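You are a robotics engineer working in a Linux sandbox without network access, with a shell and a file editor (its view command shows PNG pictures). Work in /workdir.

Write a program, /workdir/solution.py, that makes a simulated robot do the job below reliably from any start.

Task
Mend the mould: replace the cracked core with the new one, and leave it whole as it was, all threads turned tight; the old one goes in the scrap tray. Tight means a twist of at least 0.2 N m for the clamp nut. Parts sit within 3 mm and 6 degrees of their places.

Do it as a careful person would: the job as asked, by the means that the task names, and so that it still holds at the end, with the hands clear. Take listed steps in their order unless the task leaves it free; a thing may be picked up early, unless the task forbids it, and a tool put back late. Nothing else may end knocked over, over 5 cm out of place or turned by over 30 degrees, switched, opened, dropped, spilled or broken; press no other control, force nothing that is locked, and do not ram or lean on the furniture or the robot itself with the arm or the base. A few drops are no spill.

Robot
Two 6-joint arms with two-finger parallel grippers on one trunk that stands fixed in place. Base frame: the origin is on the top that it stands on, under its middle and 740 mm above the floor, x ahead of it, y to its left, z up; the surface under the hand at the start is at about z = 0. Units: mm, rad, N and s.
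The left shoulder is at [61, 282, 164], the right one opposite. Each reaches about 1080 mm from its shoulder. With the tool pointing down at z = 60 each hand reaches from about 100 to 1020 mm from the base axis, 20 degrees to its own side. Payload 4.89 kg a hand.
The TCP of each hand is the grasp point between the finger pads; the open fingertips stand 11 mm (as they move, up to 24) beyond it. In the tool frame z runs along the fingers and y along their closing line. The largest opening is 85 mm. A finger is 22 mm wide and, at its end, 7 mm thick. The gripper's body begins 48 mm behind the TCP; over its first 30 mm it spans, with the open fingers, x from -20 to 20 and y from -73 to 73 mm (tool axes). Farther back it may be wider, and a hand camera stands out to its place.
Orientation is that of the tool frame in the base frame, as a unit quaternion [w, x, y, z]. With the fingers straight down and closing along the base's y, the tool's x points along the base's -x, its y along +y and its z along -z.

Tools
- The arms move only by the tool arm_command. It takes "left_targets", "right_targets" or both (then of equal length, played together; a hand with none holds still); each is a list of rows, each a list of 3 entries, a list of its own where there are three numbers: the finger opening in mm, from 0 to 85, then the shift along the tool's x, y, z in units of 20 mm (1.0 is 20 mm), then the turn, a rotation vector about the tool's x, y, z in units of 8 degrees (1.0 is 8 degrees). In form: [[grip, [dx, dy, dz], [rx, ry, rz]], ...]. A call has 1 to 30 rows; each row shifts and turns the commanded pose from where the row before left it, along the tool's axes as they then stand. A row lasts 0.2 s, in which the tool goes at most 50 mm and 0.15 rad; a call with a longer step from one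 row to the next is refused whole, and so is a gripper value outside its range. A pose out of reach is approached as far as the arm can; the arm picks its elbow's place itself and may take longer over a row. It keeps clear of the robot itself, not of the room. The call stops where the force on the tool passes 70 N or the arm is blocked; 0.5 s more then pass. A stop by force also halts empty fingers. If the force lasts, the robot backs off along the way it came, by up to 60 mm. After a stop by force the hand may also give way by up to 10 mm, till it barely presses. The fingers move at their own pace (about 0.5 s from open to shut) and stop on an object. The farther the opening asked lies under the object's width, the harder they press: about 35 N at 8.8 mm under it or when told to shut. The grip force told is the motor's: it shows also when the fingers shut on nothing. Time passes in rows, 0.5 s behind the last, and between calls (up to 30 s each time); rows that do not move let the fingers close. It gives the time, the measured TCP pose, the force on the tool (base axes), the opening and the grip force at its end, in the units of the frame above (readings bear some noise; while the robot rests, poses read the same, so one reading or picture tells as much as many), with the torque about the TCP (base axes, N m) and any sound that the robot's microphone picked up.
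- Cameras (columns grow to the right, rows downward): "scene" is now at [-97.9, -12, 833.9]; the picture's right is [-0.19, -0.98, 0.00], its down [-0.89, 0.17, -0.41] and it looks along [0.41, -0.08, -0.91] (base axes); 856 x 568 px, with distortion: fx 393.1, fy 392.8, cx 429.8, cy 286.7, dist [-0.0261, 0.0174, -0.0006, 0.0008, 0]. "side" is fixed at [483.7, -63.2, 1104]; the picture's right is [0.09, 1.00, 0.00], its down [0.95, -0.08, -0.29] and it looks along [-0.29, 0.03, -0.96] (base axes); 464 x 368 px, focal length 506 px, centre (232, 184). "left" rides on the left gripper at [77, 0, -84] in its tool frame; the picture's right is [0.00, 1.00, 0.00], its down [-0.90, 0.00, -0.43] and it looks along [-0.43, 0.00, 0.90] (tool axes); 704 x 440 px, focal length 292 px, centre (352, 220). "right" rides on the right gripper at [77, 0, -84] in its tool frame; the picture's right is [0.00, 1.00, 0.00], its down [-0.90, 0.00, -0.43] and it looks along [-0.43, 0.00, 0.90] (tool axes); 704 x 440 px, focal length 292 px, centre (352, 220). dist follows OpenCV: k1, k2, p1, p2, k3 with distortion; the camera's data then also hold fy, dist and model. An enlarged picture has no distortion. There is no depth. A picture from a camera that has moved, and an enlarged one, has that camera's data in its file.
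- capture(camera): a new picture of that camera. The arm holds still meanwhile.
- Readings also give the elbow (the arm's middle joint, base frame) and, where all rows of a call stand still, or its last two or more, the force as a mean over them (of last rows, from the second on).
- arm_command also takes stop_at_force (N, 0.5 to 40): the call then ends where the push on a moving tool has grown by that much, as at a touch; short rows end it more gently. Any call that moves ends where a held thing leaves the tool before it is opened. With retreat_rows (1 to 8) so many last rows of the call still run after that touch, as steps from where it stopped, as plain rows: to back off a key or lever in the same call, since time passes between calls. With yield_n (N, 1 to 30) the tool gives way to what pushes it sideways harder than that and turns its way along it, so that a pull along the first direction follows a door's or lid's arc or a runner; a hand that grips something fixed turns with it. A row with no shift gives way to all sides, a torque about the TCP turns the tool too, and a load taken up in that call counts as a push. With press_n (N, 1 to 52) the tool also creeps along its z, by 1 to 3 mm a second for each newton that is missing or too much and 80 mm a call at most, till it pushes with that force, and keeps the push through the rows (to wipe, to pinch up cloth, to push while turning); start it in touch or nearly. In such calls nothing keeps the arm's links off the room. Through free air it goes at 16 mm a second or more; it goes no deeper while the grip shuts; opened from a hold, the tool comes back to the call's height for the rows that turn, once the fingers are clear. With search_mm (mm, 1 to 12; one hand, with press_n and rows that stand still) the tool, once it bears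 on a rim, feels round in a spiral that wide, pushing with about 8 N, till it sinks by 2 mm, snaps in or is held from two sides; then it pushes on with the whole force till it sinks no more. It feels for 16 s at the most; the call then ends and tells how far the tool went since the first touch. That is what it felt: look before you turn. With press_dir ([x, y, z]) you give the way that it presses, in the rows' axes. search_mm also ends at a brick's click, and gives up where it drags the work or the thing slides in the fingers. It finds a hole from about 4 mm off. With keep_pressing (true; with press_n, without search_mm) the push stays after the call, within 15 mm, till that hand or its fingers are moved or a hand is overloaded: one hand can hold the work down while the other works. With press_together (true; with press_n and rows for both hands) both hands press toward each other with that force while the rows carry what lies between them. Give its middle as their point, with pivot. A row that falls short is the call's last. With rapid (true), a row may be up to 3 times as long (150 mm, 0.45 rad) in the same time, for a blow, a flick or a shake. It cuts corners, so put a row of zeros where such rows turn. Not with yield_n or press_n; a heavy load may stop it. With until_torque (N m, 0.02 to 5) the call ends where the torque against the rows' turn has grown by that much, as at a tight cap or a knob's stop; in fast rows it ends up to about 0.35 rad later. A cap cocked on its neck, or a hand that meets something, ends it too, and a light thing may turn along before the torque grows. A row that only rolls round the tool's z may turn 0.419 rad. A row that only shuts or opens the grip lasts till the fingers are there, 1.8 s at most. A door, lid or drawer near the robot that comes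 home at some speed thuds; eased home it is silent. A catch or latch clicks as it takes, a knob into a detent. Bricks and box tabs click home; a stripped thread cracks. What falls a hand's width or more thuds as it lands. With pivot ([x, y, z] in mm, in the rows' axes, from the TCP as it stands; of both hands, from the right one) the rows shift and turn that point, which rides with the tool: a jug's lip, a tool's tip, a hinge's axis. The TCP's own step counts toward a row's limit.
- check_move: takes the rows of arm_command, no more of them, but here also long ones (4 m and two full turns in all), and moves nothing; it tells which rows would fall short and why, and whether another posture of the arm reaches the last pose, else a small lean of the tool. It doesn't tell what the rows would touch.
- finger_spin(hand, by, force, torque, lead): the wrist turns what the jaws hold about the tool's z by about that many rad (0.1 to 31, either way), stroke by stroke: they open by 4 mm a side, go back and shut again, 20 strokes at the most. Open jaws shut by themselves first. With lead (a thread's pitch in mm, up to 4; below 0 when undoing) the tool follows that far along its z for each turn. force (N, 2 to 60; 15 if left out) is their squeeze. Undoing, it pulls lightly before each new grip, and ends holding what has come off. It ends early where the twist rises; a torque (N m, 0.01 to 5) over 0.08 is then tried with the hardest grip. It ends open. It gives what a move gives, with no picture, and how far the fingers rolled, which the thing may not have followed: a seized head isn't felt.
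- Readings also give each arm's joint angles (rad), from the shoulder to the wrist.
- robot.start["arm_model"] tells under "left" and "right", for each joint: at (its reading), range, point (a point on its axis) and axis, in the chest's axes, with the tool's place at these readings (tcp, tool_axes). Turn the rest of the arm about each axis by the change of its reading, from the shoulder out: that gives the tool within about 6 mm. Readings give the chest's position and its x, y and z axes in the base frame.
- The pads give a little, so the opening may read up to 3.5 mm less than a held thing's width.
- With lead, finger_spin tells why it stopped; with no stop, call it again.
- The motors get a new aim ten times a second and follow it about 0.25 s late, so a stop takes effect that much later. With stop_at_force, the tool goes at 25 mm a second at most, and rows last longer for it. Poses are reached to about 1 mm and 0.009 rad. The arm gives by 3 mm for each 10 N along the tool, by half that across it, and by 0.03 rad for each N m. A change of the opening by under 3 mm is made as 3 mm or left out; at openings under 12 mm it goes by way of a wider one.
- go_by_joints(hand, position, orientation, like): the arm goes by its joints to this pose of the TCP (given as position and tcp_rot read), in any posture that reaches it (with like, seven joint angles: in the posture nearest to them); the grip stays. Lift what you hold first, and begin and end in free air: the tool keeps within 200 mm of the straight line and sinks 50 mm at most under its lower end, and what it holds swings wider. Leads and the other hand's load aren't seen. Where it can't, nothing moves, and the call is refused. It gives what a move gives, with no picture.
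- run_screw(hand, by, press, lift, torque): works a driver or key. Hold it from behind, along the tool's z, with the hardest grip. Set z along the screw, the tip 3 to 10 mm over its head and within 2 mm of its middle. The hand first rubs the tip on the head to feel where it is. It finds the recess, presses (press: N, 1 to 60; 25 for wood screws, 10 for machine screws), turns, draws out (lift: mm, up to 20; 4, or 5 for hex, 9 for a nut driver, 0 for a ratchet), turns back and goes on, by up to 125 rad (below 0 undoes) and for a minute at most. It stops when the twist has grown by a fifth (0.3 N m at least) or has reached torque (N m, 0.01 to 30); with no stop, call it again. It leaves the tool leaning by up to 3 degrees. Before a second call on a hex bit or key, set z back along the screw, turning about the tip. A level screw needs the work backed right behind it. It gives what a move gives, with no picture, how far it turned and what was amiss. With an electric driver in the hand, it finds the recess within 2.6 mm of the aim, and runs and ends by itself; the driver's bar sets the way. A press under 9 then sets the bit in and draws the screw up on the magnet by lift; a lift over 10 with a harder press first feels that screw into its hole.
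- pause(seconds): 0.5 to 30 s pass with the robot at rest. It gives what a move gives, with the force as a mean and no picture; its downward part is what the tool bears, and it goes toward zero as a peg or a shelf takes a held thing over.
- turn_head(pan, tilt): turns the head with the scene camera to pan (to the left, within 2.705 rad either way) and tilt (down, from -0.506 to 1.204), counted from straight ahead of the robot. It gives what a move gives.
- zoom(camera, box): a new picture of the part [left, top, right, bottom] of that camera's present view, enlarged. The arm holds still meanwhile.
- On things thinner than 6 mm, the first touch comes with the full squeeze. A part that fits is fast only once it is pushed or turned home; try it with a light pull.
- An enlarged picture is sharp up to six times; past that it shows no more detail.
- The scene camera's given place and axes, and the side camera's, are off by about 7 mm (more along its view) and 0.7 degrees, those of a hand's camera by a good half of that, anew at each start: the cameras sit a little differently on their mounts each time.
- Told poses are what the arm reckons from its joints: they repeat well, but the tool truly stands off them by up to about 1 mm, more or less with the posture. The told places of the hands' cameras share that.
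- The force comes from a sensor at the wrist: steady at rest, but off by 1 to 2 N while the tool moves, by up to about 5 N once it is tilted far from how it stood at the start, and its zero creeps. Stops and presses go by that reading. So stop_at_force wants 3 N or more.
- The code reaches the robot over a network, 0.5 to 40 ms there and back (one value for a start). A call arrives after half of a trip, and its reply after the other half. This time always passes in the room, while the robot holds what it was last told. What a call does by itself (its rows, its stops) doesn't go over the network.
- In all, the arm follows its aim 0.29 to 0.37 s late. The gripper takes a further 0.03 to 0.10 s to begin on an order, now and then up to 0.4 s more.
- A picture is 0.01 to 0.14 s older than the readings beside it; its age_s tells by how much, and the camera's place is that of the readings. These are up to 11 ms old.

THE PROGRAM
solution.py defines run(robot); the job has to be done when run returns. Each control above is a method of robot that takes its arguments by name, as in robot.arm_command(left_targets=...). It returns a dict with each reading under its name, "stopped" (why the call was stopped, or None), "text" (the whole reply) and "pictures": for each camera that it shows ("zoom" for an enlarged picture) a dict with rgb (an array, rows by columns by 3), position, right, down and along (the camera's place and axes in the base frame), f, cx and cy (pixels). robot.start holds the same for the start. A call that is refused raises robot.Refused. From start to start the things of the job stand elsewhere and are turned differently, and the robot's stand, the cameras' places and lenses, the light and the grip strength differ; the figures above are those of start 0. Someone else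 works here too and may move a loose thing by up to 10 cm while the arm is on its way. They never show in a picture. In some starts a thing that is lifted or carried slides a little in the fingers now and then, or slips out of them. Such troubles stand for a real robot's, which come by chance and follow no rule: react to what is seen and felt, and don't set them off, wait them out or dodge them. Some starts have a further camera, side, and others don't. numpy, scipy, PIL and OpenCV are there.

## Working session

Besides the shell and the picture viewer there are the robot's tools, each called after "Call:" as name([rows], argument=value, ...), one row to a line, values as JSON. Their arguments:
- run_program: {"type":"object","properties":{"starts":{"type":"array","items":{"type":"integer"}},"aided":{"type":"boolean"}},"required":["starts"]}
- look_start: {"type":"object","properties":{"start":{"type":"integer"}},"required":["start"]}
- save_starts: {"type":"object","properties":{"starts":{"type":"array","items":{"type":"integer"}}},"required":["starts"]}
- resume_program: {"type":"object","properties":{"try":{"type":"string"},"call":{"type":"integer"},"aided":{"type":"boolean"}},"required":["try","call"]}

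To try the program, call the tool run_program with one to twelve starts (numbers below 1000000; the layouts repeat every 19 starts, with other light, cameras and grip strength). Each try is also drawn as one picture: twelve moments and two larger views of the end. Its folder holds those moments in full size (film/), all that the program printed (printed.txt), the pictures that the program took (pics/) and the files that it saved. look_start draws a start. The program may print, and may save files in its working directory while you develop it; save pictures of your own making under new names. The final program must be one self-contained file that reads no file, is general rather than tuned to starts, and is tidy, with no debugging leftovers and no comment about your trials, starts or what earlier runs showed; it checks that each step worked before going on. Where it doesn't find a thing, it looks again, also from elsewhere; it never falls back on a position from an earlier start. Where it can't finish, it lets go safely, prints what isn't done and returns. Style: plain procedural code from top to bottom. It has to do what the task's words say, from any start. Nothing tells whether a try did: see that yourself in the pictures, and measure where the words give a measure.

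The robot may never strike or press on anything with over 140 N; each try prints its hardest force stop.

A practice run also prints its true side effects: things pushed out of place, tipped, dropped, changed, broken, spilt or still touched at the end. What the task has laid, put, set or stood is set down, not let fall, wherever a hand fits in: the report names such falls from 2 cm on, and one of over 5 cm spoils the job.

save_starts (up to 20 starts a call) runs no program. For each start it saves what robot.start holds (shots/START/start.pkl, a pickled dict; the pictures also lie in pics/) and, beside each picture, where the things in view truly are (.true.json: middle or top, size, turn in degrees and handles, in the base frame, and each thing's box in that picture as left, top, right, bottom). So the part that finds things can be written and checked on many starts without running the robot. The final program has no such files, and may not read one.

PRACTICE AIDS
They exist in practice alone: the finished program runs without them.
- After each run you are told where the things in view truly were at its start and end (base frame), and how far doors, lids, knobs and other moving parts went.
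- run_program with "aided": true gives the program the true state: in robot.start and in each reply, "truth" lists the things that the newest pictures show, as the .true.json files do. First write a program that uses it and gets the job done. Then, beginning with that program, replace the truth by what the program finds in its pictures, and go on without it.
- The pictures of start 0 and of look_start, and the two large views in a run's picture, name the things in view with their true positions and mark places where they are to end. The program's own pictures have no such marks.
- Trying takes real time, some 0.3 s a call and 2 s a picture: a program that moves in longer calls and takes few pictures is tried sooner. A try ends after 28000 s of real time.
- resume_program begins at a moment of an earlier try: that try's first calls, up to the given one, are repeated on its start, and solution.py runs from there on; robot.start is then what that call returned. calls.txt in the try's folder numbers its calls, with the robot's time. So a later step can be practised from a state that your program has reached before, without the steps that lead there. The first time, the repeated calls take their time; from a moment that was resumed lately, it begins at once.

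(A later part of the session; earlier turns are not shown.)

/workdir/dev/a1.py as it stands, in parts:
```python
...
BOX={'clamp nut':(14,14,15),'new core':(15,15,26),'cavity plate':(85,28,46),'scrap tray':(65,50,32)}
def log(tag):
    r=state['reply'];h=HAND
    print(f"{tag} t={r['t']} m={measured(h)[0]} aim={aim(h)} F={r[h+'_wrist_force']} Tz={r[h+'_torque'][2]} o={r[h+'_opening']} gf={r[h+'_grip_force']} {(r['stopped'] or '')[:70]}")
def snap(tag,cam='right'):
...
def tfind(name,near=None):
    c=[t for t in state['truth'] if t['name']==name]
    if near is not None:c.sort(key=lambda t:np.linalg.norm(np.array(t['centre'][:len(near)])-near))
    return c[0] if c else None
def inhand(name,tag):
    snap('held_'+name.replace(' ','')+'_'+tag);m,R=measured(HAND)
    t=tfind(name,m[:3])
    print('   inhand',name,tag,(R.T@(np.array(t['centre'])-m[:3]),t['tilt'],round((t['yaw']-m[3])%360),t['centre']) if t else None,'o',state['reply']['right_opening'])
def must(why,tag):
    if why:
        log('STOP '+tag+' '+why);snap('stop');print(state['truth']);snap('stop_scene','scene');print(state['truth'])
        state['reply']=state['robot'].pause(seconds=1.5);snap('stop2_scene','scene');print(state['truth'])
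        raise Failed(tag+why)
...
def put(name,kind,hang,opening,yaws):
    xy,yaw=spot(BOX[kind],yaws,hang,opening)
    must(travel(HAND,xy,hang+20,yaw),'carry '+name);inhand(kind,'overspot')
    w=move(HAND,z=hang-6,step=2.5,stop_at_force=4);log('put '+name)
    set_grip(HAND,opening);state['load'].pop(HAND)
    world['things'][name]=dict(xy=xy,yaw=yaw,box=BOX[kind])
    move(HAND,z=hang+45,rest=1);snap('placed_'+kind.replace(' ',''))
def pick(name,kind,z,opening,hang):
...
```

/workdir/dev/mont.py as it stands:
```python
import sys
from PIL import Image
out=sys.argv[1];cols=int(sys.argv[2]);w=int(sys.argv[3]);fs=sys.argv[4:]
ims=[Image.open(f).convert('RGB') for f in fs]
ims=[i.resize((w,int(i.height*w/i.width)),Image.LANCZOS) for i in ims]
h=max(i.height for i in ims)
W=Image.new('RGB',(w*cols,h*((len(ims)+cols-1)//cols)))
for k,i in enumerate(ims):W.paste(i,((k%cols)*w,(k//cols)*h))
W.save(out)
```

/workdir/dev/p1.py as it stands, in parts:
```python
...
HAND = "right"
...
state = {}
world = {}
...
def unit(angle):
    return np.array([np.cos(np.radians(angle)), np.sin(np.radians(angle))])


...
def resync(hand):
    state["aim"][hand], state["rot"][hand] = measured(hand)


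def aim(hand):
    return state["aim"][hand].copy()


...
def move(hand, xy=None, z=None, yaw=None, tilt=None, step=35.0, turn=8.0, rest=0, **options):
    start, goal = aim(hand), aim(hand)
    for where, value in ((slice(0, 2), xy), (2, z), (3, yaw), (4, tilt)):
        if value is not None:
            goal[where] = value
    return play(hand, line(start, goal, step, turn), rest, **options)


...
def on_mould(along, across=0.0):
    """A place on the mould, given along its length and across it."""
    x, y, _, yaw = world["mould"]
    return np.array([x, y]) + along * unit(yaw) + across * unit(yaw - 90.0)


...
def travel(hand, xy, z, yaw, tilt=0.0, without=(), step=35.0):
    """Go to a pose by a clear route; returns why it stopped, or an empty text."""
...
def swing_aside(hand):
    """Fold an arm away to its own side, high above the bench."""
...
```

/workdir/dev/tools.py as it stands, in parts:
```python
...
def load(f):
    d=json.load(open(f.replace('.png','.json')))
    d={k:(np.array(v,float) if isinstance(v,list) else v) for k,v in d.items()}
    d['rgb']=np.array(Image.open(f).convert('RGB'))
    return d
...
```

```bash
cd /workdir; ls runs/015_start1 | head -200 | tr '\n' ' '; cat runs/015_start1/printed.txt | cut -c1-260 | head -150
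```

```text
calls.txt d001_survey.json d001_survey.png d002_scene.json d002_scene.png d003_survey.json d003_survey.png d004_survey.json d004_survey.png d005_survey.json d005_survey.png d006_survey.json d006_survey.png d007_survey.json d007_survey.png d008_calib.json d008_calib.png d009_calib.json d009_calib.png d010_calib.json d010_calib.png d011_calib.json d011_calib.png d012_calib.json d012_calib.png d013_calib.json d013_calib.png d014_calib.json d014_calib.png d015_calib.json d015_calib.png d016_calib.json d016_calib.png d017_calib.json d017_calib.png d018_overnut.json d018_overnut.png d019_broke.json d019_broke.png d020_held_clampnut_off.json d020_held_clampnut_off.png d021_held_clampnut_lifted.json d021_held_clampnut_lifted.png d022_held_clampnut_overspot.json d022_held_clampnut_overspot.png d023_placed_clampnut.json d023_placed_clampnut.png d024_overnut.json d024_overnut.png d025_broke.json d025_broke.png d026_held_clampnut_off.json d026_held_clampnut_off.png d027_held_clampnut_lifted.json d027_held_clampnut_lifted.png d028_held_clampnut_overspot.json d028_held_clampnut_overspot.png d029_placed_clampnut.json d029_placed_clampnut.png d030_overplate.json d030_overplate.png d031_held_cavityplate_grasp.json d031_held_cavityplate_grasp.png d032_held_cavityplate_lifted.json d032_held_cavityplate_lifted.png d033_held_cavityplate_overspot.json d033_held_cavityplate_overspot.png d034_placed_cavityplate.json d034_placed_cavityplate.png d035_cores.json d035_cores.png d036_cores.json d036_cores.png d037_overcracked.json d037_overcracked.png d038_held_crackedcore_grasp.json d038_held_crackedcore_grasp.png d039_held_crackedcore_lifted.json d039_held_crackedcore_lifted.png d040_held_crackedcore_overtray.json d040_held_crackedcore_overtray.png d041_intray.json d041_intray.png d042_traydone.json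 d042_traydone.png d043_hover_newcore.json d043_hover_newcore.png d044_held_newcore_grasp.json d044_held_newcore_grasp.png d045_held_newcore_lifted.json d045_held_newcore_lifted.png d046_held_newcore_overpocket.json d046_held_newcore_overpocket.png d047_held_newcore_in.json d047_held_newcore_in.png d048_coredone.json d048_coredone.png d049_hover_cavityplate.json d049_hover_cavityplate.png d050_held_cavityplate_grasp.json d050_held_cavityplate_grasp.png d051_held_cavityplate_lifted.json d051_held_cavityplate_lifted.png d052_held_cavityplate_overpillars.json d052_held_cavityplate_overpillars.png d053_held_cavityplate_on.json d053_held_cavityplate_on.png d054_platedone.json d054_platedone.png d055_hover_clampnut.json d055_hover_clampnut.png d056_held_clampnut_grasp.json d056_held_clampnut_grasp.png d057_held_clampnut_lifted.json d057_held_clampnut_lifted.png d058_held_clampnut_overstud.json d058_held_clampnut_overstud.png d059_held_clampnut_started.json d059_held_clampnut_started.png d060_nutdone.json d060_nutdone.png d061_hover_clampnut.json d061_hover_clampnut.png d062_held_clampnut_grasp.json d062_held_clampnut_grasp.png d063_held_clampnut_lifted.json d063_held_clampnut_lifted.png d064_held_clampnut_overstud.json d064_held_clampnut_overstud.png d065_held_clampnut_started.json d065_held_clampnut_started.png d066_nutdone.json d066_nutdone.png d067_final.json d067_final.png film film.png pics printed.txt solution.py calib t=36.2 m=[225.2 149.2 200.6 180.   -0.1] aim=[225. 150. 200. 180.   0.] F=[0.8, 0.1, 0.4] Tz=0.0 o=85.3 gf=0.0 
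calib t=38.8 m=[225.2 149.1 200.5  90.2   0. ] aim=[225. 150. 200.  90.   0.] F=[0.0, 0.3, -0.1] Tz=0.02 o=85.3 gf=0.1 
calib t=41.4 m=[225.3 149.8 200.5   0.3  -0.1] aim=[225. 150. 200.   0.   0.] F=[0.6, 0.1, 0.0] Tz=0.01 o=85.3 gf=0.0 
calib t=44.0 m=[225.3 149.7 200.1 -89.7  -0.2] aim=[225. 150. 200. -90.   0.] F=[0.2, 0.4, 0.3] Tz=0.01 o=85.3 gf=0.0 
calib t=46.0 m=[225.6 109.6 160.1 -89.7  -0.1] aim=[225. 110. 160. -90.   0.] F=[0.2, -0.1, 0.9] Tz=0.03 o=85.3 gf=0.0 
calib t=48.6 m=[225.5 109.5 160.    0.2  -0.1] aim=[225. 110. 160.   0.   0.] F=[1.2, 0.3, 0.3] Tz=0.01 o=85.3 gf=0.1 
calib t=52.0 m=[225.5 109.6 160.4 180.2  -0.2] aim=[225. 110. 160. 180.   0.] F=[0.4, 0.0, -0.1] Tz=0.01 o=85.3 gf=0.1 
calib t=54.2 m=[224.8 189.3 160.5 180.2  -0.2] aim=[225. 190. 160. 180.   0.] F=[0.1, 0.0, 0.3] Tz=0.0 o=85.3 gf=0.1 
calib t=56.8 m=[225.  189.3 160.4  90.4  -0.1] aim=[225. 190. 160.  90.   0.] F=[0.1, -0.4, 0.2] Tz=0.0 o=85.3 gf=0.1 
calib t=59.4 m=[225.  189.3 160.2   0.3  -0. ] aim=[225. 190. 160.   0.   0.] F=[-0.1, -0.2, 0.6] Tz=-0.01 o=85.3 gf=0.1 
nutgrip t=68.4 m=[ 225.    82.2  132.5 -108.    -0. ] aim=[ 225.    82.   132.  -108.1    0. ] F=[0.1, 0.5, 0.2] Tz=0.04 o=26.6 gf=39.5 
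break t=69.5 m=[ 225.    82.3  132.5 -100.     0.1] aim=[ 225.    82.   132.  -100.1    0. ] F=[-2.8, 0.6, 0.4] Tz=0.0 o=26.6 gf=39.0 
break t=70.6 m=[224.8  82.4 132.2 -91.8  -0. ] aim=[225.   82.  132.  -92.1   0. ] F=[-4.0, 0.9, 0.9] Tz=-0.03 o=26.6 gf=39.1 
break t=71.6 m=[224.8  82.4 132.3 -84.    0. ] aim=[225.   82.  132.  -84.1   0. ] F=[-3.1, 0.4, 0.5] Tz=-0.02 o=26.6 gf=39.2 
{'name': 'clamp nut', 'centre': [225.0, 82.0, 114.0], 'size': [28.0, 28.0, 15.0], 'yaw': -66.0, 'tilt': 0, 'foot_top_z': [106.0, 121.0]}
stroke t=129.1 m=[224.9  82.1 141.3 224.   -0. ] aim=[225.   82.  138.8 223.9   0. ] F=[-0.2, -0.1, 0.1] Tz=-0.04 o=26.6 gf=40.6 
pull t=130.5 m=[224.9  82.1 141.3 223.9  -0. ] aim=[225.   82.  141.3 223.9   0. ] F=[-0.4, -0.3, -0.3] Tz=-0.01 o=26.6 gf=40.0 stopped in row 4 (right hand): the force on the tool changed by as muc
stroke t=141.2 m=[225.3  81.7 139.5 224.   -0.1] aim=[225.   82.  140.  223.9   0. ] F=[0.6, 0.4, 0.4] Tz=0.0 o=26.6 gf=39.9 
pull t=142.9 m=[225.3  82.1 143.8 224.   -0.1] aim=[225.   82.  144.  223.9   0. ] F=[0.0, 0.1, -0.7] Tz=-0.01 o=26.6 gf=40.4 
   inhand clamp nut off (array([-0.3, -0.1, 18.8]), 0, 198, [225.0, 82.0, 125.0]) o 26.6
   inhand clamp nut lifted (array([ 0.2, -0.3, 18.1]), 0, 198, [225.0, 82.0, 142.0]) o 26.6
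   inhand clamp nut overspot (array([-0.3,  0.3, 19.4]), 0, 198, [121.0, 140.0, 27.0]) o 26.6
put nut-1 t=157.6 m=[120.8 140.3  26.    0.2   0.1] aim=[120. 140.  26.   0.   0.] F=[0.6, 0.0, 0.8] Tz=0.02 o=26.6 gf=39.8 stopped in row 12 (right hand): the force on the tool changed by as mu
nutgrip t=169.2 m=[ 224.8  217.8  131.9 -101.4   -0.3] aim=[ 225.   218.   132.  -101.6    0. ] F=[-2.6, 0.3, 1.0] Tz=-0.03 o=26.6 gf=40.0 
break t=170.3 m=[224.8 217.8 131.9 -93.6  -0.3] aim=[225.  218.  132.  -93.6   0. ] F=[-3.9, 0.1, 0.4] Tz=-0.02 o=26.6 gf=40.4 
break t=171.3 m=[224.8 217.8 131.9 -85.9  -0.1] aim=[225.  218.  132.  -85.6   0. ] F=[-3.7, 0.1, 1.2] Tz=-0.03 o=26.6 gf=39.9 
break t=172.4 m=[224.8 217.8 132.  -77.9  -0.1] aim=[225.  218.  132.  -77.6   0. ] F=[-3.5, -0.2, 1.0] Tz=-0.02 o=26.6 gf=39.6 
{'name': 'clamp nut', 'centre': [225.0, 218.0, 114.0], 'size': [28.0, 28.0, 15.0], 'yaw': -66.0, 'tilt': 0, 'foot_top_z': [106.0, 121.0]}
stroke t=230.4 m=[224.8 217.9 141.  230.4  -0.2] aim=[225.  218.  138.8 230.4   0. ] F=[-4.3, 1.0, 0.4] Tz=-0.04 o=26.6 gf=39.8 
pull t=231.8 m=[224.8 217.9 141.  230.5  -0.2] aim=[225.  218.  141.  230.4   0. ] F=[-1.3, 0.7, -0.3] Tz=-0.02 o=26.6 gf=40.0 stopped in row 4 (right hand): the force on the tool changed by as muc
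stroke t=242.5 m=[225.2 217.8 140.5 230.6   0. ] aim=[225.  218.  140.  230.4   0. ] F=[-0.4, 0.1, 0.0] Tz=-0.02 o=26.6 gf=39.2 
pull t=244.2 m=[225.2 217.8 144.6 230.6   0. ] aim=[225.  218.  144.  230.4   0. ] F=[-0.4, 0.5, -0.7] Tz=-0.03 o=26.6 gf=40.3 
   inhand clamp nut off (array([ 0. , -0.3, 19.6]), 0, 197, [225.0, 218.0, 125.0]) o 26.6
   inhand clamp nut lifted (array([ 0.1, -0.2, 19.9]), 0, 197, [225.0, 218.0, 141.0]) o 26.6
   inhand clamp nut overspot (array([-0.3, -0.4, 19.1]), 0, 198, [381.0, 100.0, 28.0]) o 26.6
put nut1 t=256.0 m=[380.1  99.8  27.1  90.1  -0.2] aim=[380.  100.   27.1  90.    0. ] F=[0.3, 0.4, 0.9] Tz=0.01 o=26.6 gf=39.6 stopped in row 12 (right hand): the force on the tool changed by as mu
plategrip t=267.8 m=[225.  149.3  93.1  90.   -0.1] aim=[225. 150.  93.  90.   0.] F=[-2.6, -2.4, 2.5] Tz=0.01 o=56.2 gf=39.5 
   inhand cavity plate grasp (array([-0.7, -0. , 10.1]), 0, 180, [225.0, 150.0, 83.0]) o 56.2
platelift t=271.7 m=[225.3 149.  159.6  90.2  -0.1] aim=[225. 150. 160.  90.   0.] F=[0.1, 0.4, -10.0] Tz=-0.03 o=56.2 gf=39.9 
   inhand cavity plate lifted (array([0. , 0.3, 9.6]), 0, 180, [225.0, 149.0, 150.0]) o 56.2
   inhand cavity plate overspot (array([-0.5, -0.3,  9.7]), 1, 180, [341.0, -21.0, 33.0]) o 56.2
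put plate t=280.3 m=[340.1 -20.2  23.1  29.9  -0.1] aim=[340.  -20.   23.1  30.    0. ] F=[0.3, 0.0, -9.0] Tz=0.0 o=56.2 gf=40.2 stopped in row 12 (right hand): the force on the tool changed by as mu
cracked side [  0. -26.]
crackgrip t=299.0 m=[225.  123.6  96.1  90.    0.2] aim=[225.  124.   96.5  90.    0. ] F=[-0.8, 0.5, 0.8] Tz=0.01 o=24.5 gf=39.4 
   inhand cracked core grasp (array([-0.5, -0. , 23.1]), 0, 180, [225.0, 124.0, 73.0]) o 24.5
   inhand cracked core lifted (array([-0.5, -0.2, 22.8]), 0, 180, [225.0, 124.0, 107.0]) o 24.5
   inhand cracked core overtray (array([ 0.2,  0.2, 23.3]), 0, 180, [320.0, -191.0, 56.0]) o 24.5
intray t=310.7 m=[ 320.7 -190.5   40.2   89.8    0.1] aim=[ 320.  -190.    40.2   90.     0. ] F=[0.9, 0.7, 1.0] Tz=0.02 o=24.5 gf=39.7 stopped in row 17 (right hand): the force on the tool changed by as mu
gripped core t=320.3 m=[185.3 -30.1  36.7  89.8   0.2] aim=[185.  -29.   36.5  90.    0. ] F=[-0.5, 0.1, 1.3] Tz=0.02 o=24.5 gf=40.3 
   inhand new core grasp (array([-1.2, -0.7, 23.7]), 0, 326, [186.0, -29.0, 13.0]) o 24.5
   inhand new core lifted (array([-1.9, -0.5, 24.3]), 0, 326, [186.0, -28.0, 37.0]) o 24.5
   inhand new core overpocket (array([-1.4, -0.6, 24.1]), 0, 326, [226.0, 125.0, 106.0]) o 24.5
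inpocket t=328.8 m=[224.8 122.8 120.   89.8  -0.2] aim=[225. 124. 120.  90.   0.] F=[0.8, 0.2, -1.1] Tz=-0.03 o=24.5 gf=39.5 stopped in row 8 (right hand): the force on the tool changed by as muc
   inhand new core in (array([-1.1, -0.2, 24. ]), 0, 326, [225.0, 124.0, 96.0]) o 24.5
gripped plate t=341.1 m=[340.6 -20.3  22.9  30.   -0.2] aim=[340. -20.  23.  30.   0.] F=[0.8, -2.2, 4.2] Tz=0.02 o=56.2 gf=39.3 
   inhand cavity plate grasp (array([-0.5,  0.1,  9.9]), 0, 180, [341.0, -20.0, 13.0]) o 56.2
   inhand cavity plate lifted (array([-0. ,  0.3,  9.5]), 0, 180, [340.0, -21.0, 38.0]) o 56.2
   inhand cavity plate overpillars (array([-0.1, -0.1,  9.9]), 0, 180, [225.0, 149.0, 142.0]) o 56.2
plateon t=352.4 m=[224.9 149.5  92.9  90.   -0.2] aim=[225.  150.   92.9  90.    0. ] F=[0.0, -0.7, -8.6] Tz=-0.02 o=56.2 gf=39.2 stopped in row 24 (right hand): the force on the tool changed by as mu
   inhand cavity plate on (array([ 0.5, -0.1,  9.9]), 0, 180, [225.0, 149.0, 83.0]) o 56.2
[{'name': 'new core', 'centre': [225.0, 124.0, 73.0], 'size': [30.0, 30.0, 26.0], 'yaw': 53.0, 'tilt': 0, 'foot_top_z': [60.0, 86.0]}, {'name': 'cavity plate', 'centre': [225.0, 149.0, 83.0], 'size': [170.0, 56.0, 26.0], 'yaw': -90.0, 'tilt': 0, 'foot_top_z': 
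gripped nut-1 t=363.7 m=[120.7 139.5  26.9  30.2  -0.2] aim=[120.  140.   26.4  30.    0. ] F=[-0.2, 0.3, 0.6] Tz=0.0 o=26.6 gf=40.4 
   inhand clamp nut grasp (array([-0.4,  0.3, 18.9]), 1, 168, [121.0, 140.0, 8.0]) o 26.6
   inhand clamp nut lifted (array([-0.7,  0.2, 19.6]), 1, 168, [121.0, 140.0, 32.0]) o 26.6
   inhand clamp nut overstud (array([-0.4, -0.1, 19. ]), 1, 168, [225.0, 81.0, 136.0]) o 26.6
onstud t=376.9 m=[225.2  82.  140.7 224.   -0. ] aim=[225.   82.  140.7 223.9   0. ] F=[0.3, 0.9, 0.0] Tz=0.03 o=26.6 gf=39.8 stopped in row 13 (right hand): the force on the tool changed by as mu
screw t=381.2 m=[ 224.9   82.2  139.5 -108.4    0.3] aim=[ 225.    82.   139.5 -108.1    0. ] F=[-3.1, 3.4, 0.8] Tz=0.02 o=26.6 gf=39.8 
   inhand clamp nut started (array([-0.3,  0.2, 19.5]), 0, 167, [225.0, 82.0, 120.0]) o 26.6
screw t=392.7 m=[ 224.7   81.8  138.  -107.6    0.1] aim=[ 225.    82.   138.  -108.1    0. ] F=[-3.1, 2.8, 2.1] Tz=0.01 o=26.6 gf=40.4 
screw t=404.0 m=[ 225.    81.9  135.5 -107.7   -0. ] aim=[ 225.    82.   135.5 -108.1    0. ] F=[-3.3, 2.9, 2.1] Tz=0.04 o=26.6 gf=39.2 
screw t=415.4 m=[ 224.8   82.   133.2 -107.8    0. ] aim=[ 225.    82.   133.2 -108.1    0. ] F=[-3.3, 2.7, 2.7] Tz=0.01 o=26.6 gf=40.2 
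screw t=426.8 m=[ 224.9   82.1  130.8 -107.8    0.1] aim=[ 225.    82.   130.8 -108.1    0. ] F=[-3.3, 2.6, 2.1] Tz=0.0 o=26.6 gf=39.5 
screw t=439.0 m=[ 224.6   81.8  128.9 -108.     0.1] aim=[ 225.    82.   128.9 -108.1    0. ] F=[-4.1, -1.9, 3.5] Tz=0.06 o=26.6 gf=39.4 
screw t=447.1 m=[225.1  82.3 129.  220.9   0.3] aim=[225.1  82.3 129.  220.9   0.3] F=[0.8, -0.4, 1.3] Tz=-0.08 o=26.6 gf=40.2 stopped in row 3 (right hand): the torque grew by the amount asked; th
tight t=458.6 m=[225.   82.1 131.4  38.5   0.4] aim=[225.   82.  132.   37.9   0.3] F=[-0.5, 0.3, -0.5] Tz=0.01 o=26.3 gf=40.2 
{'name': 'clamp nut', 'centre': [225.0, 82.0, 114.0], 'size': [28.0, 28.0, 15.0], 'yaw': 143.0, 'tilt': 0, 'foot_top_z': [106.0, 121.0]}
gripped nut1 t=468.4 m=[379.7 100.9  26.1  45.3   0.2] aim=[380.  100.   26.4  45.    0. ] F=[0.0, -0.7, 0.1] Tz=0.0 o=27.7 gf=39.7 
   inhand clamp nut grasp (array([-0.3, -0.1, 18.1]), 1, 243, [380.0, 101.0, 8.0]) o 27.7
   inhand clamp nut lifted (array([ 0.1,  0.4, 17.9]), 1, 243, [379.0, 101.0, 33.0]) o 27.7
   inhand clamp nut overstud (array([ 0.7, -0. , 18.4]), 1, 242, [225.0, 219.0, 136.0]) o 27.7
onstud t=481.4 m=[224.4 217.7 139.6 230.8  -0.1] aim=[225.  218.  139.6 230.4   0. ] F=[0.0, -0.4, 0.6] Tz=-0.01 o=27.7 gf=39.9 stopped in row 13 (right hand): the force on the tool changed by as mu
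screw t=485.7 m=[ 224.5  217.6  138.3 -101.4   -0.2] aim=[ 225.   218.   138.3 -101.6    0. ] F=[-0.2, -4.0, 3.1] Tz=0.03 o=27.7 gf=39.5 
   inhand clamp nut started (array([ 0.6,  0.4, 18.3]), 0, 243, [225.0, 218.0, 120.0]) o 27.7
screw t=497.2 m=[ 224.9  218.4  136.  -101.4   -0.1] aim=[ 225.   218.   136.  -101.6    0. ] F=[0.8, -1.0, 2.7] Tz=0.01 o=27.7 gf=39.8 
screw t=508.1 m=[ 224.8  218.4  133.8 -101.4    0.1] aim=[ 225.   218.   133.8 -101.6    0. ] F=[1.1, -1.4, 3.0] Tz=0.01 o=27.7 gf=39.5 
screw t=519.1 m=[ 224.8  218.2  131.3 -101.4   -0.1] aim=[ 225.   218.   131.3 -101.6    0. ] F=[0.9, -0.8, 3.1] Tz=0.02 o=27.4 gf=39.7 
screw t=530.0 m=[ 224.9  218.2  128.9 -101.4    0.1] aim=[ 225.   218.   128.9 -101.6    0. ] F=[0.6, -0.9, 2.7] Tz=0.03 o=27.4 gf=39.9 
screw t=537.7 m=[225.1 218.2 128.7 226.7  -0.1] aim=[225.1 218.2 128.7 226.7  -0.1] F=[0.2, 0.6, 0.4] Tz=-0.07 o=27.4 gf=40.1 stopped in row 3 (right hand): the torque grew by the amount asked; th
tight t=549.2 m=[225.1 218.  132.   44.7   0. ] aim=[225.  218.  132.   44.4  -0.1] F=[-0.1, -0.2, 0.2] Tz=0.01 o=27.4 gf=39.8 
{'name': 'clamp nut', 'centre': [225.0, 218.0, 115.0], 'size': [28.0, 28.0, 15.0], 'yaw': -172.0, 'tilt': 0, 'foot_top_z': [108.0, 123.0]}
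END
```

```bash
cd /workdir/runs/015_start1; python3 ../../dev/mont.py /tmp/m1.png 3 600 d00[1-9]_*.png; ls ../../shots/0 ../../shots/0/pics
```

```text
../../shots/0:
pics
start.pkl

../../shots/0/pics:
000_left.json
000_left.png
000_left.true.json
000_right.json
000_right.png
000_right.true.json
000_scene.json
000_scene.png
000_scene.true.json
000_side.json
000_side.png
000_side.true.json
```

View /tmp/m1.png

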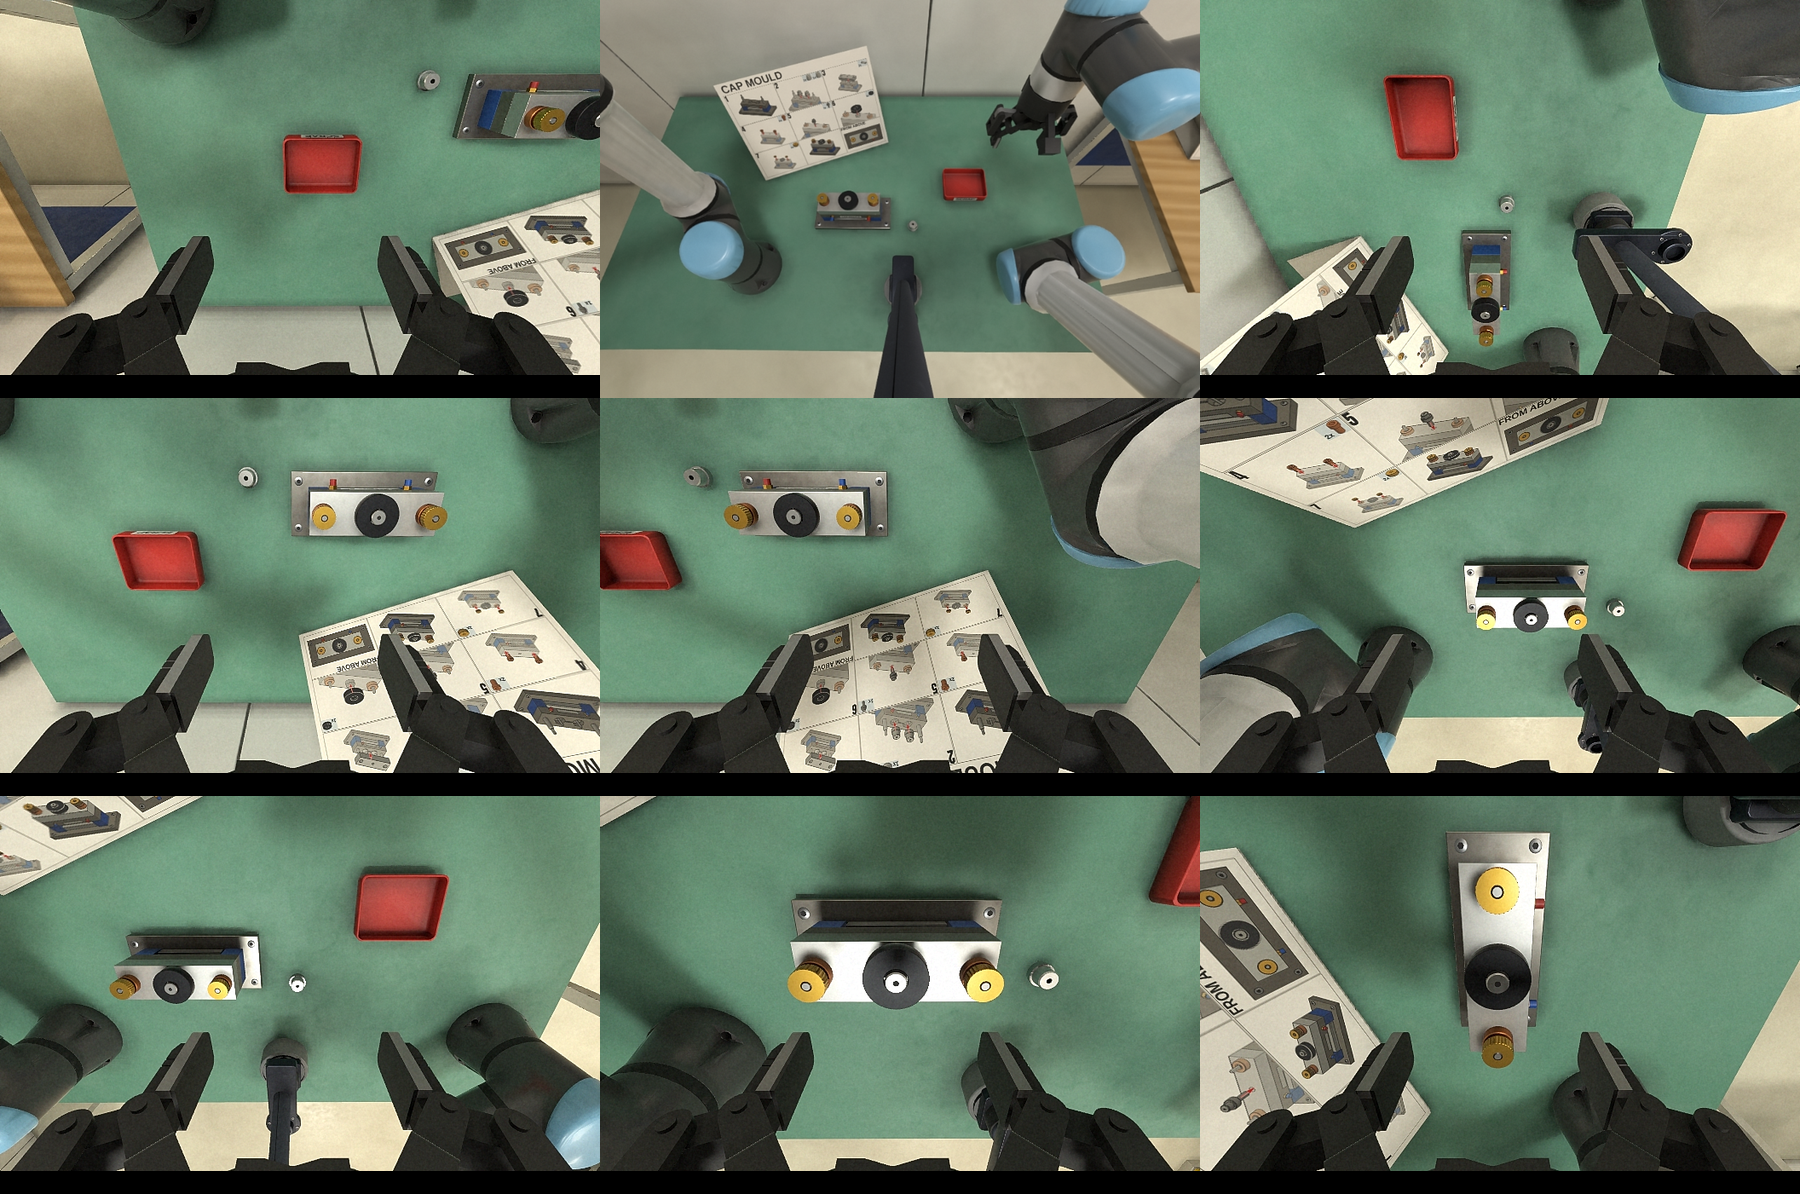

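```bash
cd /workdir/runs/015_start1; python3 ../../dev/mont.py /tmp/m2.png 4 480 d012*.png d013*.png d018*.png d020*.png d022*.png d023*.png d030*.png d032*.png d034*.png d035*.png d036*.png d037*.png d039*.png d040*.png d042*.png d043*.png; python3 ../../dev/mont.py /tmp/m3.png 4 480 d044*.png d045*.png d046*.png d047*.png d048*.png d049*.png d052*.png d054*.png d055*.png d056*.png d057*.png d058*.png d060*.png d064*.png d066*.png d067*.png
```

```text
(no output)
```

View /tmp/m2.png

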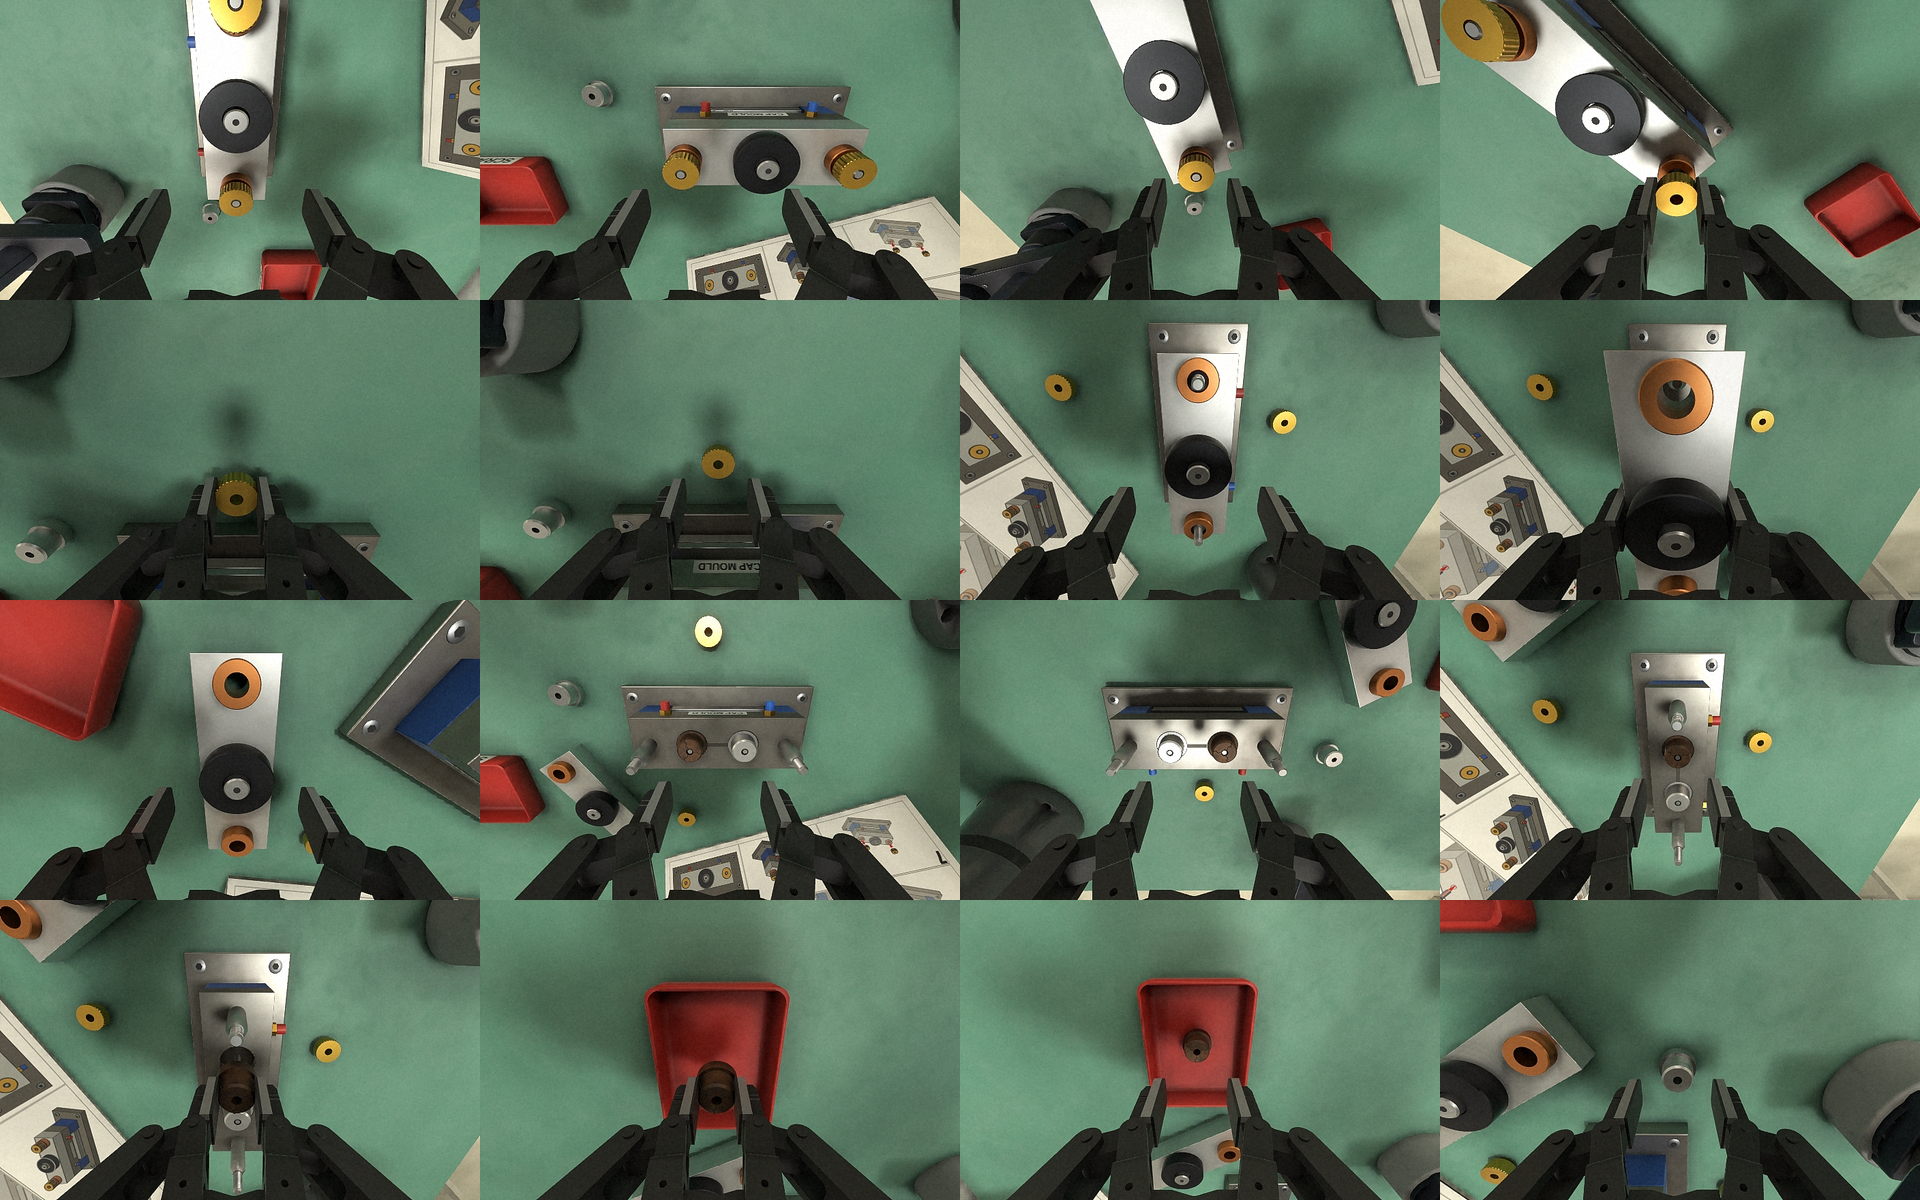

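View /tmp/m3.png

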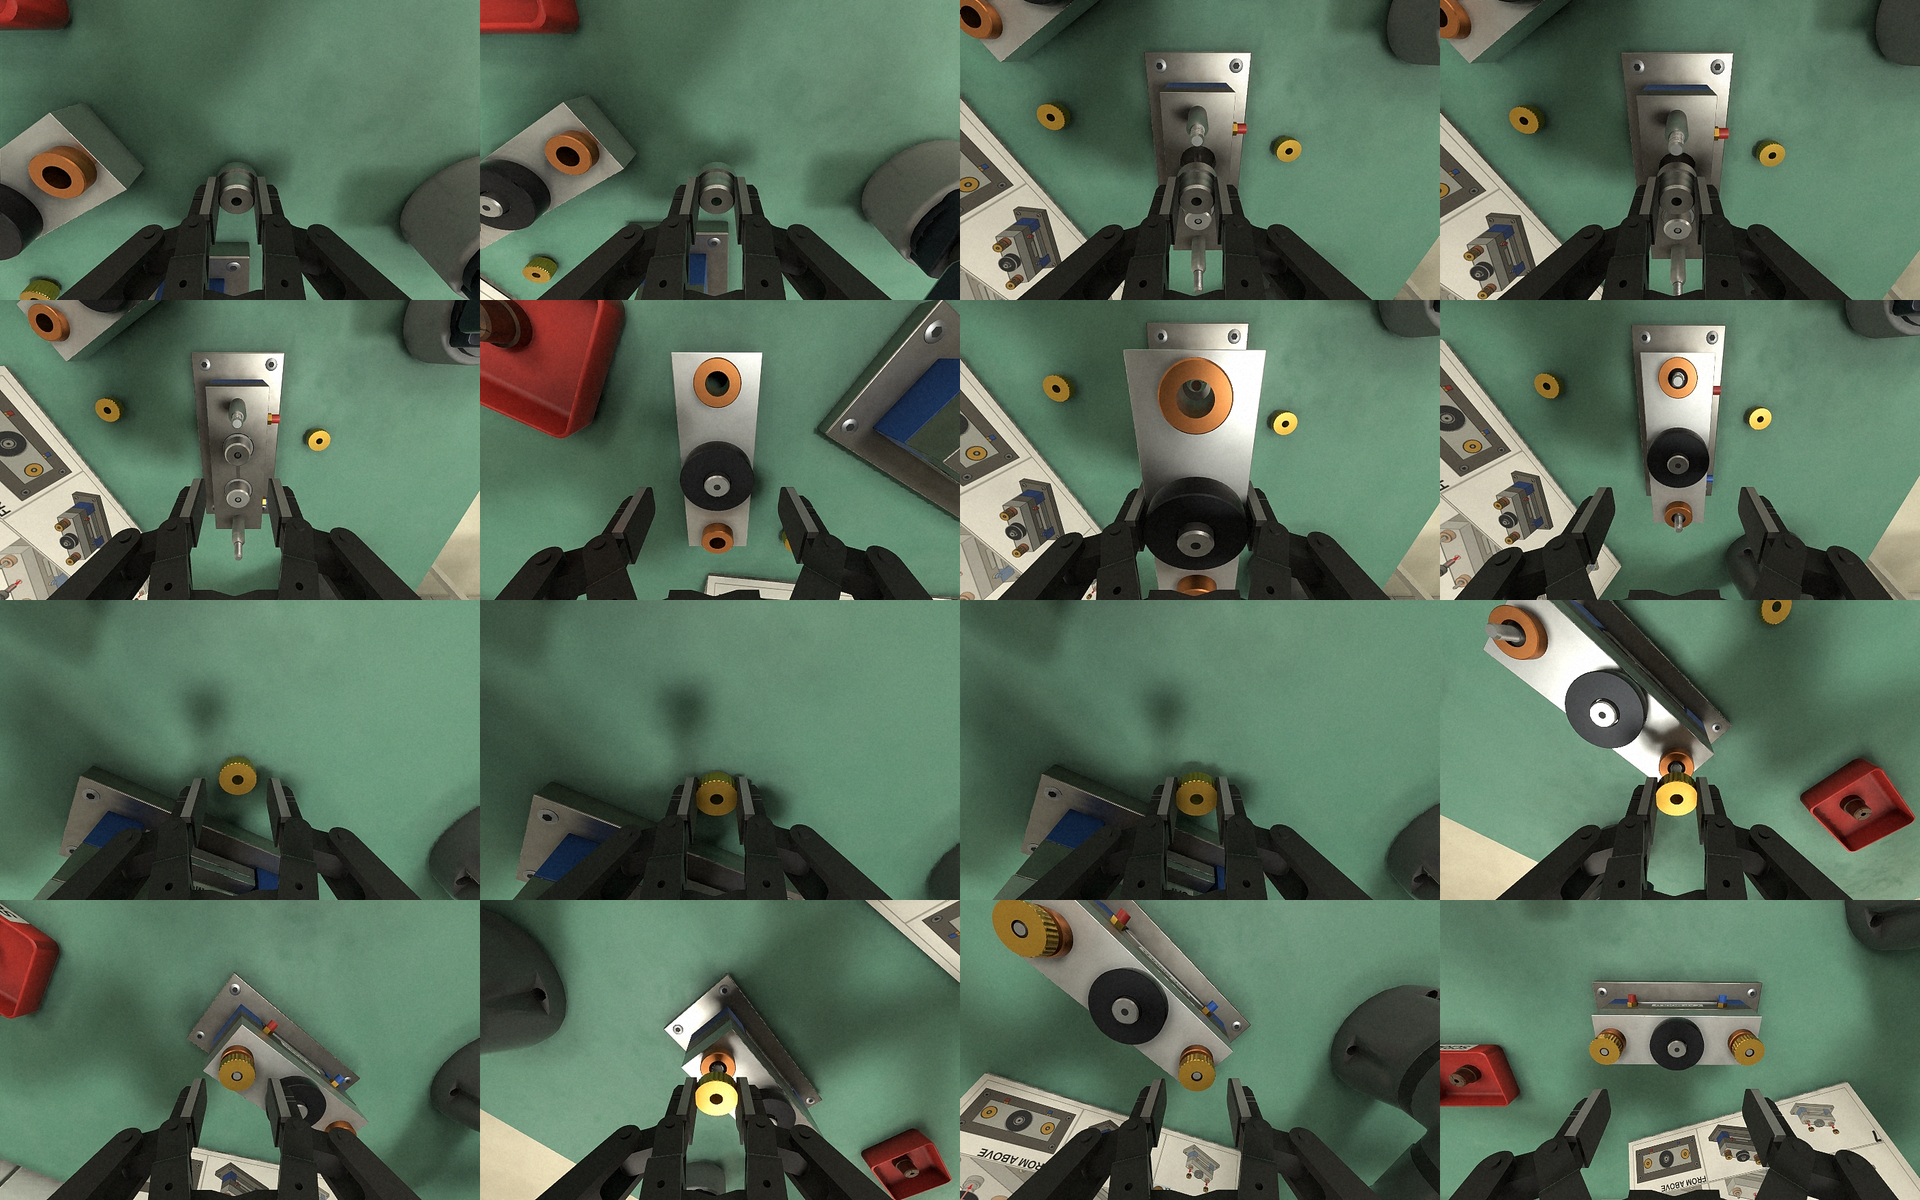

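```bash
cd /workdir/dev; python3 - <<'E'
import pickle,glob
for s in range(19):
    d=pickle.load(open(f'../shots/{s}/start.pkl','rb'))
    print(s,{c:(p['rgb'].shape[:2],round(p['f']),'dist' in p) for c,p in d['pictures'].items()},d['right_position'],d['left_position'])
print(d['pictures']['right'].keys(),d['pictures']['scene'].keys())
E
sed -n '1,/^def job/p' a1.py | sed '$d' > a2.py
cat >> a2.py <<'E'
def job():
    T=[t for t in state['reply']['truth'] if 'centre' in t];state['truth']=T
    world.update(things={},closed=True)
    must(swing_aside('left'),'swing')
    move(HAND,z=max(aim(HAND)[2],340))
    seen={t['name']:t for t in T}
    for x,y,yaw in ((220,-200,0),(220,120,0),(330,120,180),(330,-150,180)):
        must(move(HAND,xy=(x,y),z=340,yaw=yaw,rest=2),'survey')
        for t in snap('survey'):seen[t['name']]=t
    c=seen['cavity plate']['centre']
    world['mould']=np.array([c[0],c[1],0,90.])
    t=seen['leaflet'];a=t['yaw']+90
    world['leaflet']=(*(np.array(t['centre'][:2])-96*unit(a)),a)
    for n,k in(('core','new core'),('tray','scrap tray')):
        world['things'][n]=dict(xy=np.array(seen[k]['centre'][:2]),yaw=seen[k]['yaw'],box=BOX[k])
    for al,z,yaw in((0,175,180),(0,175,90),(0,175,0),(0,175,-90)):
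        w=travel(HAND,on_mould(al),z,yaw);snap('calib');log('calib '+w)
    for k in range(4):
        try:
            pick('core','new core',36.5,48,37)
            must(travel(HAND,on_mould(-26),175,90),'to pocket');inhand('new core','overmould')
            put('core','new core',37,48,(0,90))
        except Failed as e:
            print('TROUBLE',e)
            state['load'].pop(HAND,None);state['grip'][HAND]=60
            move(HAND,z=max(aim(HAND)[2],220),rest=1);snap('lost');t=tfind('new core');print('   now',t)
            if t is None or t['tilt']>10 or t['centre'][2]>16:return
            world['things']['core']=dict(xy=np.array(t['centre'][:2]),yaw=0,box=BOX['new core'])
def run(robot):
    state.update(robot=robot,reply=robot.start,aim={},rot={},grip={'left':85,'right':85},load={})
    for h in('left','right'):resync(h)
    try:job()
    except Failed as e:print('FAILED',e)
    print('END')
E
sed -i "s/snap('stop');print(state\['truth'\]);snap('stop_scene','scene');print(state\['truth'\])/snap('stop');print(tfind('new core'))/; s/;snap('stop2_scene','scene');print(state\['truth'\])//" a2.py
cat p1.py a2.py > ../solution.py; grep -n "def must" -A6 ../solution.py
```

```text
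0 {'scene': ((568, 856), 393, True), 'right': ((440, 704), 292, False), 'left': ((440, 704), 292, False), 'side': ((368, 464), 506, False)} [561.6, -233.4, 355.4] [660.0, 290.3, 306.4]
1 {'scene': ((568, 856), 409, True), 'right': ((440, 704), 292, False), 'left': ((440, 704), 292, False), 'side': ((368, 464), 480, False)} [559.5, -44.0, 325.8] [503.0, 533.0, 349.8]
2 {'scene': ((568, 856), 346, True), 'right': ((440, 704), 292, False), 'left': ((440, 704), 292, False), 'side': ((368, 464), 434, False)} [463.1, -103.6, 373.7] [466.5, 386.1, 306.7]
3 {'scene': ((568, 856), 346, True), 'right': ((440, 704), 292, False), 'left': ((440, 704), 292, False), 'side': ((368, 464), 326, False)} [386.7, -35.2, 383.5] [428.1, 362.0, 376.7]
4 {'scene': ((568, 856), 374, True), 'right': ((440, 704), 292, False), 'left': ((440, 704), 292, False), 'side': ((368, 464), 366, False)} [471.7, -53.5, 395.4] [532.7, 527.9, 368.1]
5 {'scene': ((568, 856), 439, True), 'right': ((440, 704), 292, False), 'left': ((440, 704), 292, False), 'side': ((368, 464), 460, False)} [467.7, 80.5, 349.3] [512.9, 281.6, 349.1]
6 {'scene': ((568, 856), 381, True), 'right': ((440, 704), 292, False), 'left': ((440, 704), 292, False), 'side': ((368, 464), 396, False)} [533.4, -172.7, 331.7] [474.4, 299.9, 402.8]
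7 {'scene': ((568, 856), 362, True), 'right': ((440, 704), 292, False), 'left': ((440, 704), 292, False), 'side': ((368, 464), 328, False)} [513.2, -282.0, 272.4] [439.2, 424.8, 397.5]
8 {'scene': ((568, 856), 335, True), 'right': ((440, 704), 292, False), 'left': ((440, 704), 292, False), 'side': ((368, 464), 353, False)} [554.9, -86.4, 358.6] [460.5, 320.3, 381.3]
9 {'scene': ((568, 856), 433, True), 'right': ((440, 704), 292, False), 'left': ((440, 704), 292, False), 'side': ((368, 464), 373, False)} [625.9, -252.3, 319.9] [569.2, 222.5, 315.6]
10 {'scene': ((568, 856), 359, True), 'right': ((440, 704), 292, False), 'left': ((440, 704), 292, False), 'side': ((368, 464), 333, False)} [474.0, 24.6, 409.2] [540.9, 573.4, 376.6]
11 {'scene': ((568, 856), 335, True), 'right': ((440, 704), 292, False), 'left': ((440, 704), 292, False), 'side': ((368, 464), 427, False)} [527.5, -190.9, 359.0] [519.7, 211.2, 387.0]
12 {'scene': ((568, 856), 429, True), 'right': ((440, 704), 292, False), 'left': ((440, 704), 292, False), 'side': ((368, 464), 304, False)} [548.5, -118.1, 322.9] [490.4, 272.1, 400.6]
13 {'scene': ((568, 856), 335, True), 'right': ((440, 704), 292, False), 'left': ((440, 704), 292, False), 'side': ((368, 464), 325, False)} [475.3, 1.8, 384.9] [560.0, 515.3, 337.1]
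14 {'scene': ((568, 856), 367, True), 'right': ((440, 704), 292, False), 'left': ((440, 704), 292, False), 'side': ((368, 464), 352, False)} [555.1, -80.1, 311.5] [468.7, 307.9, 347.6]
15 {'scene': ((568, 856), 334, True), 'right': ((440, 704), 292, False), 'left': ((440, 704), 292, False), 'side': ((368, 464), 400, False)} [386.2, 42.8, 348.3] [416.7, 536.8, 406.2]
16 {'scene': ((568, 856), 425, True), 'right': ((440, 704), 292, False), 'left': ((440, 704), 292, False), 'side': ((368, 464), 319, False)} [538.7, -250.8, 352.5] [455.9, 133.8, 394.3]
17 {'scene': ((568, 856), 436, True), 'right': ((440, 704), 292, False), 'left': ((440, 704), 292, False), 'side': ((368, 464), 403, False)} [516.7, -217.4, 339.5] [510.5, 233.2, 328.7]
18 {'scene': ((568, 856), 400, True), 'right': ((440, 704), 292, False), 'left': ((440, 704), 292, False), 'side': ((368, 464), 377, False)} [560.9, -30.3, 325.2] [555.8, 439.1, 304.4]
dict_keys(['position', 'right', 'down', 'along', 'f', 'cx', 'cy', 'age_s', 'rgb']) dict_keys(['position', 'right', 'down', 'along', 'f', 'cx', 'cy', 'fy', 'dist', 'model', 'age_s', 'rgb'])
328:def must(why,tag):
329-    if why:
330-        log('STOP '+tag+' '+why);snap('stop');print(tfind('new core'))
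331-        state['reply']=state['robot'].pause(seconds=1.5)
332-        raise Failed(tag+why)
333-def spot(box,yaws,z,opening):
334-    best=None;boxes=obstacles();sh=hand_shape(opening)
```

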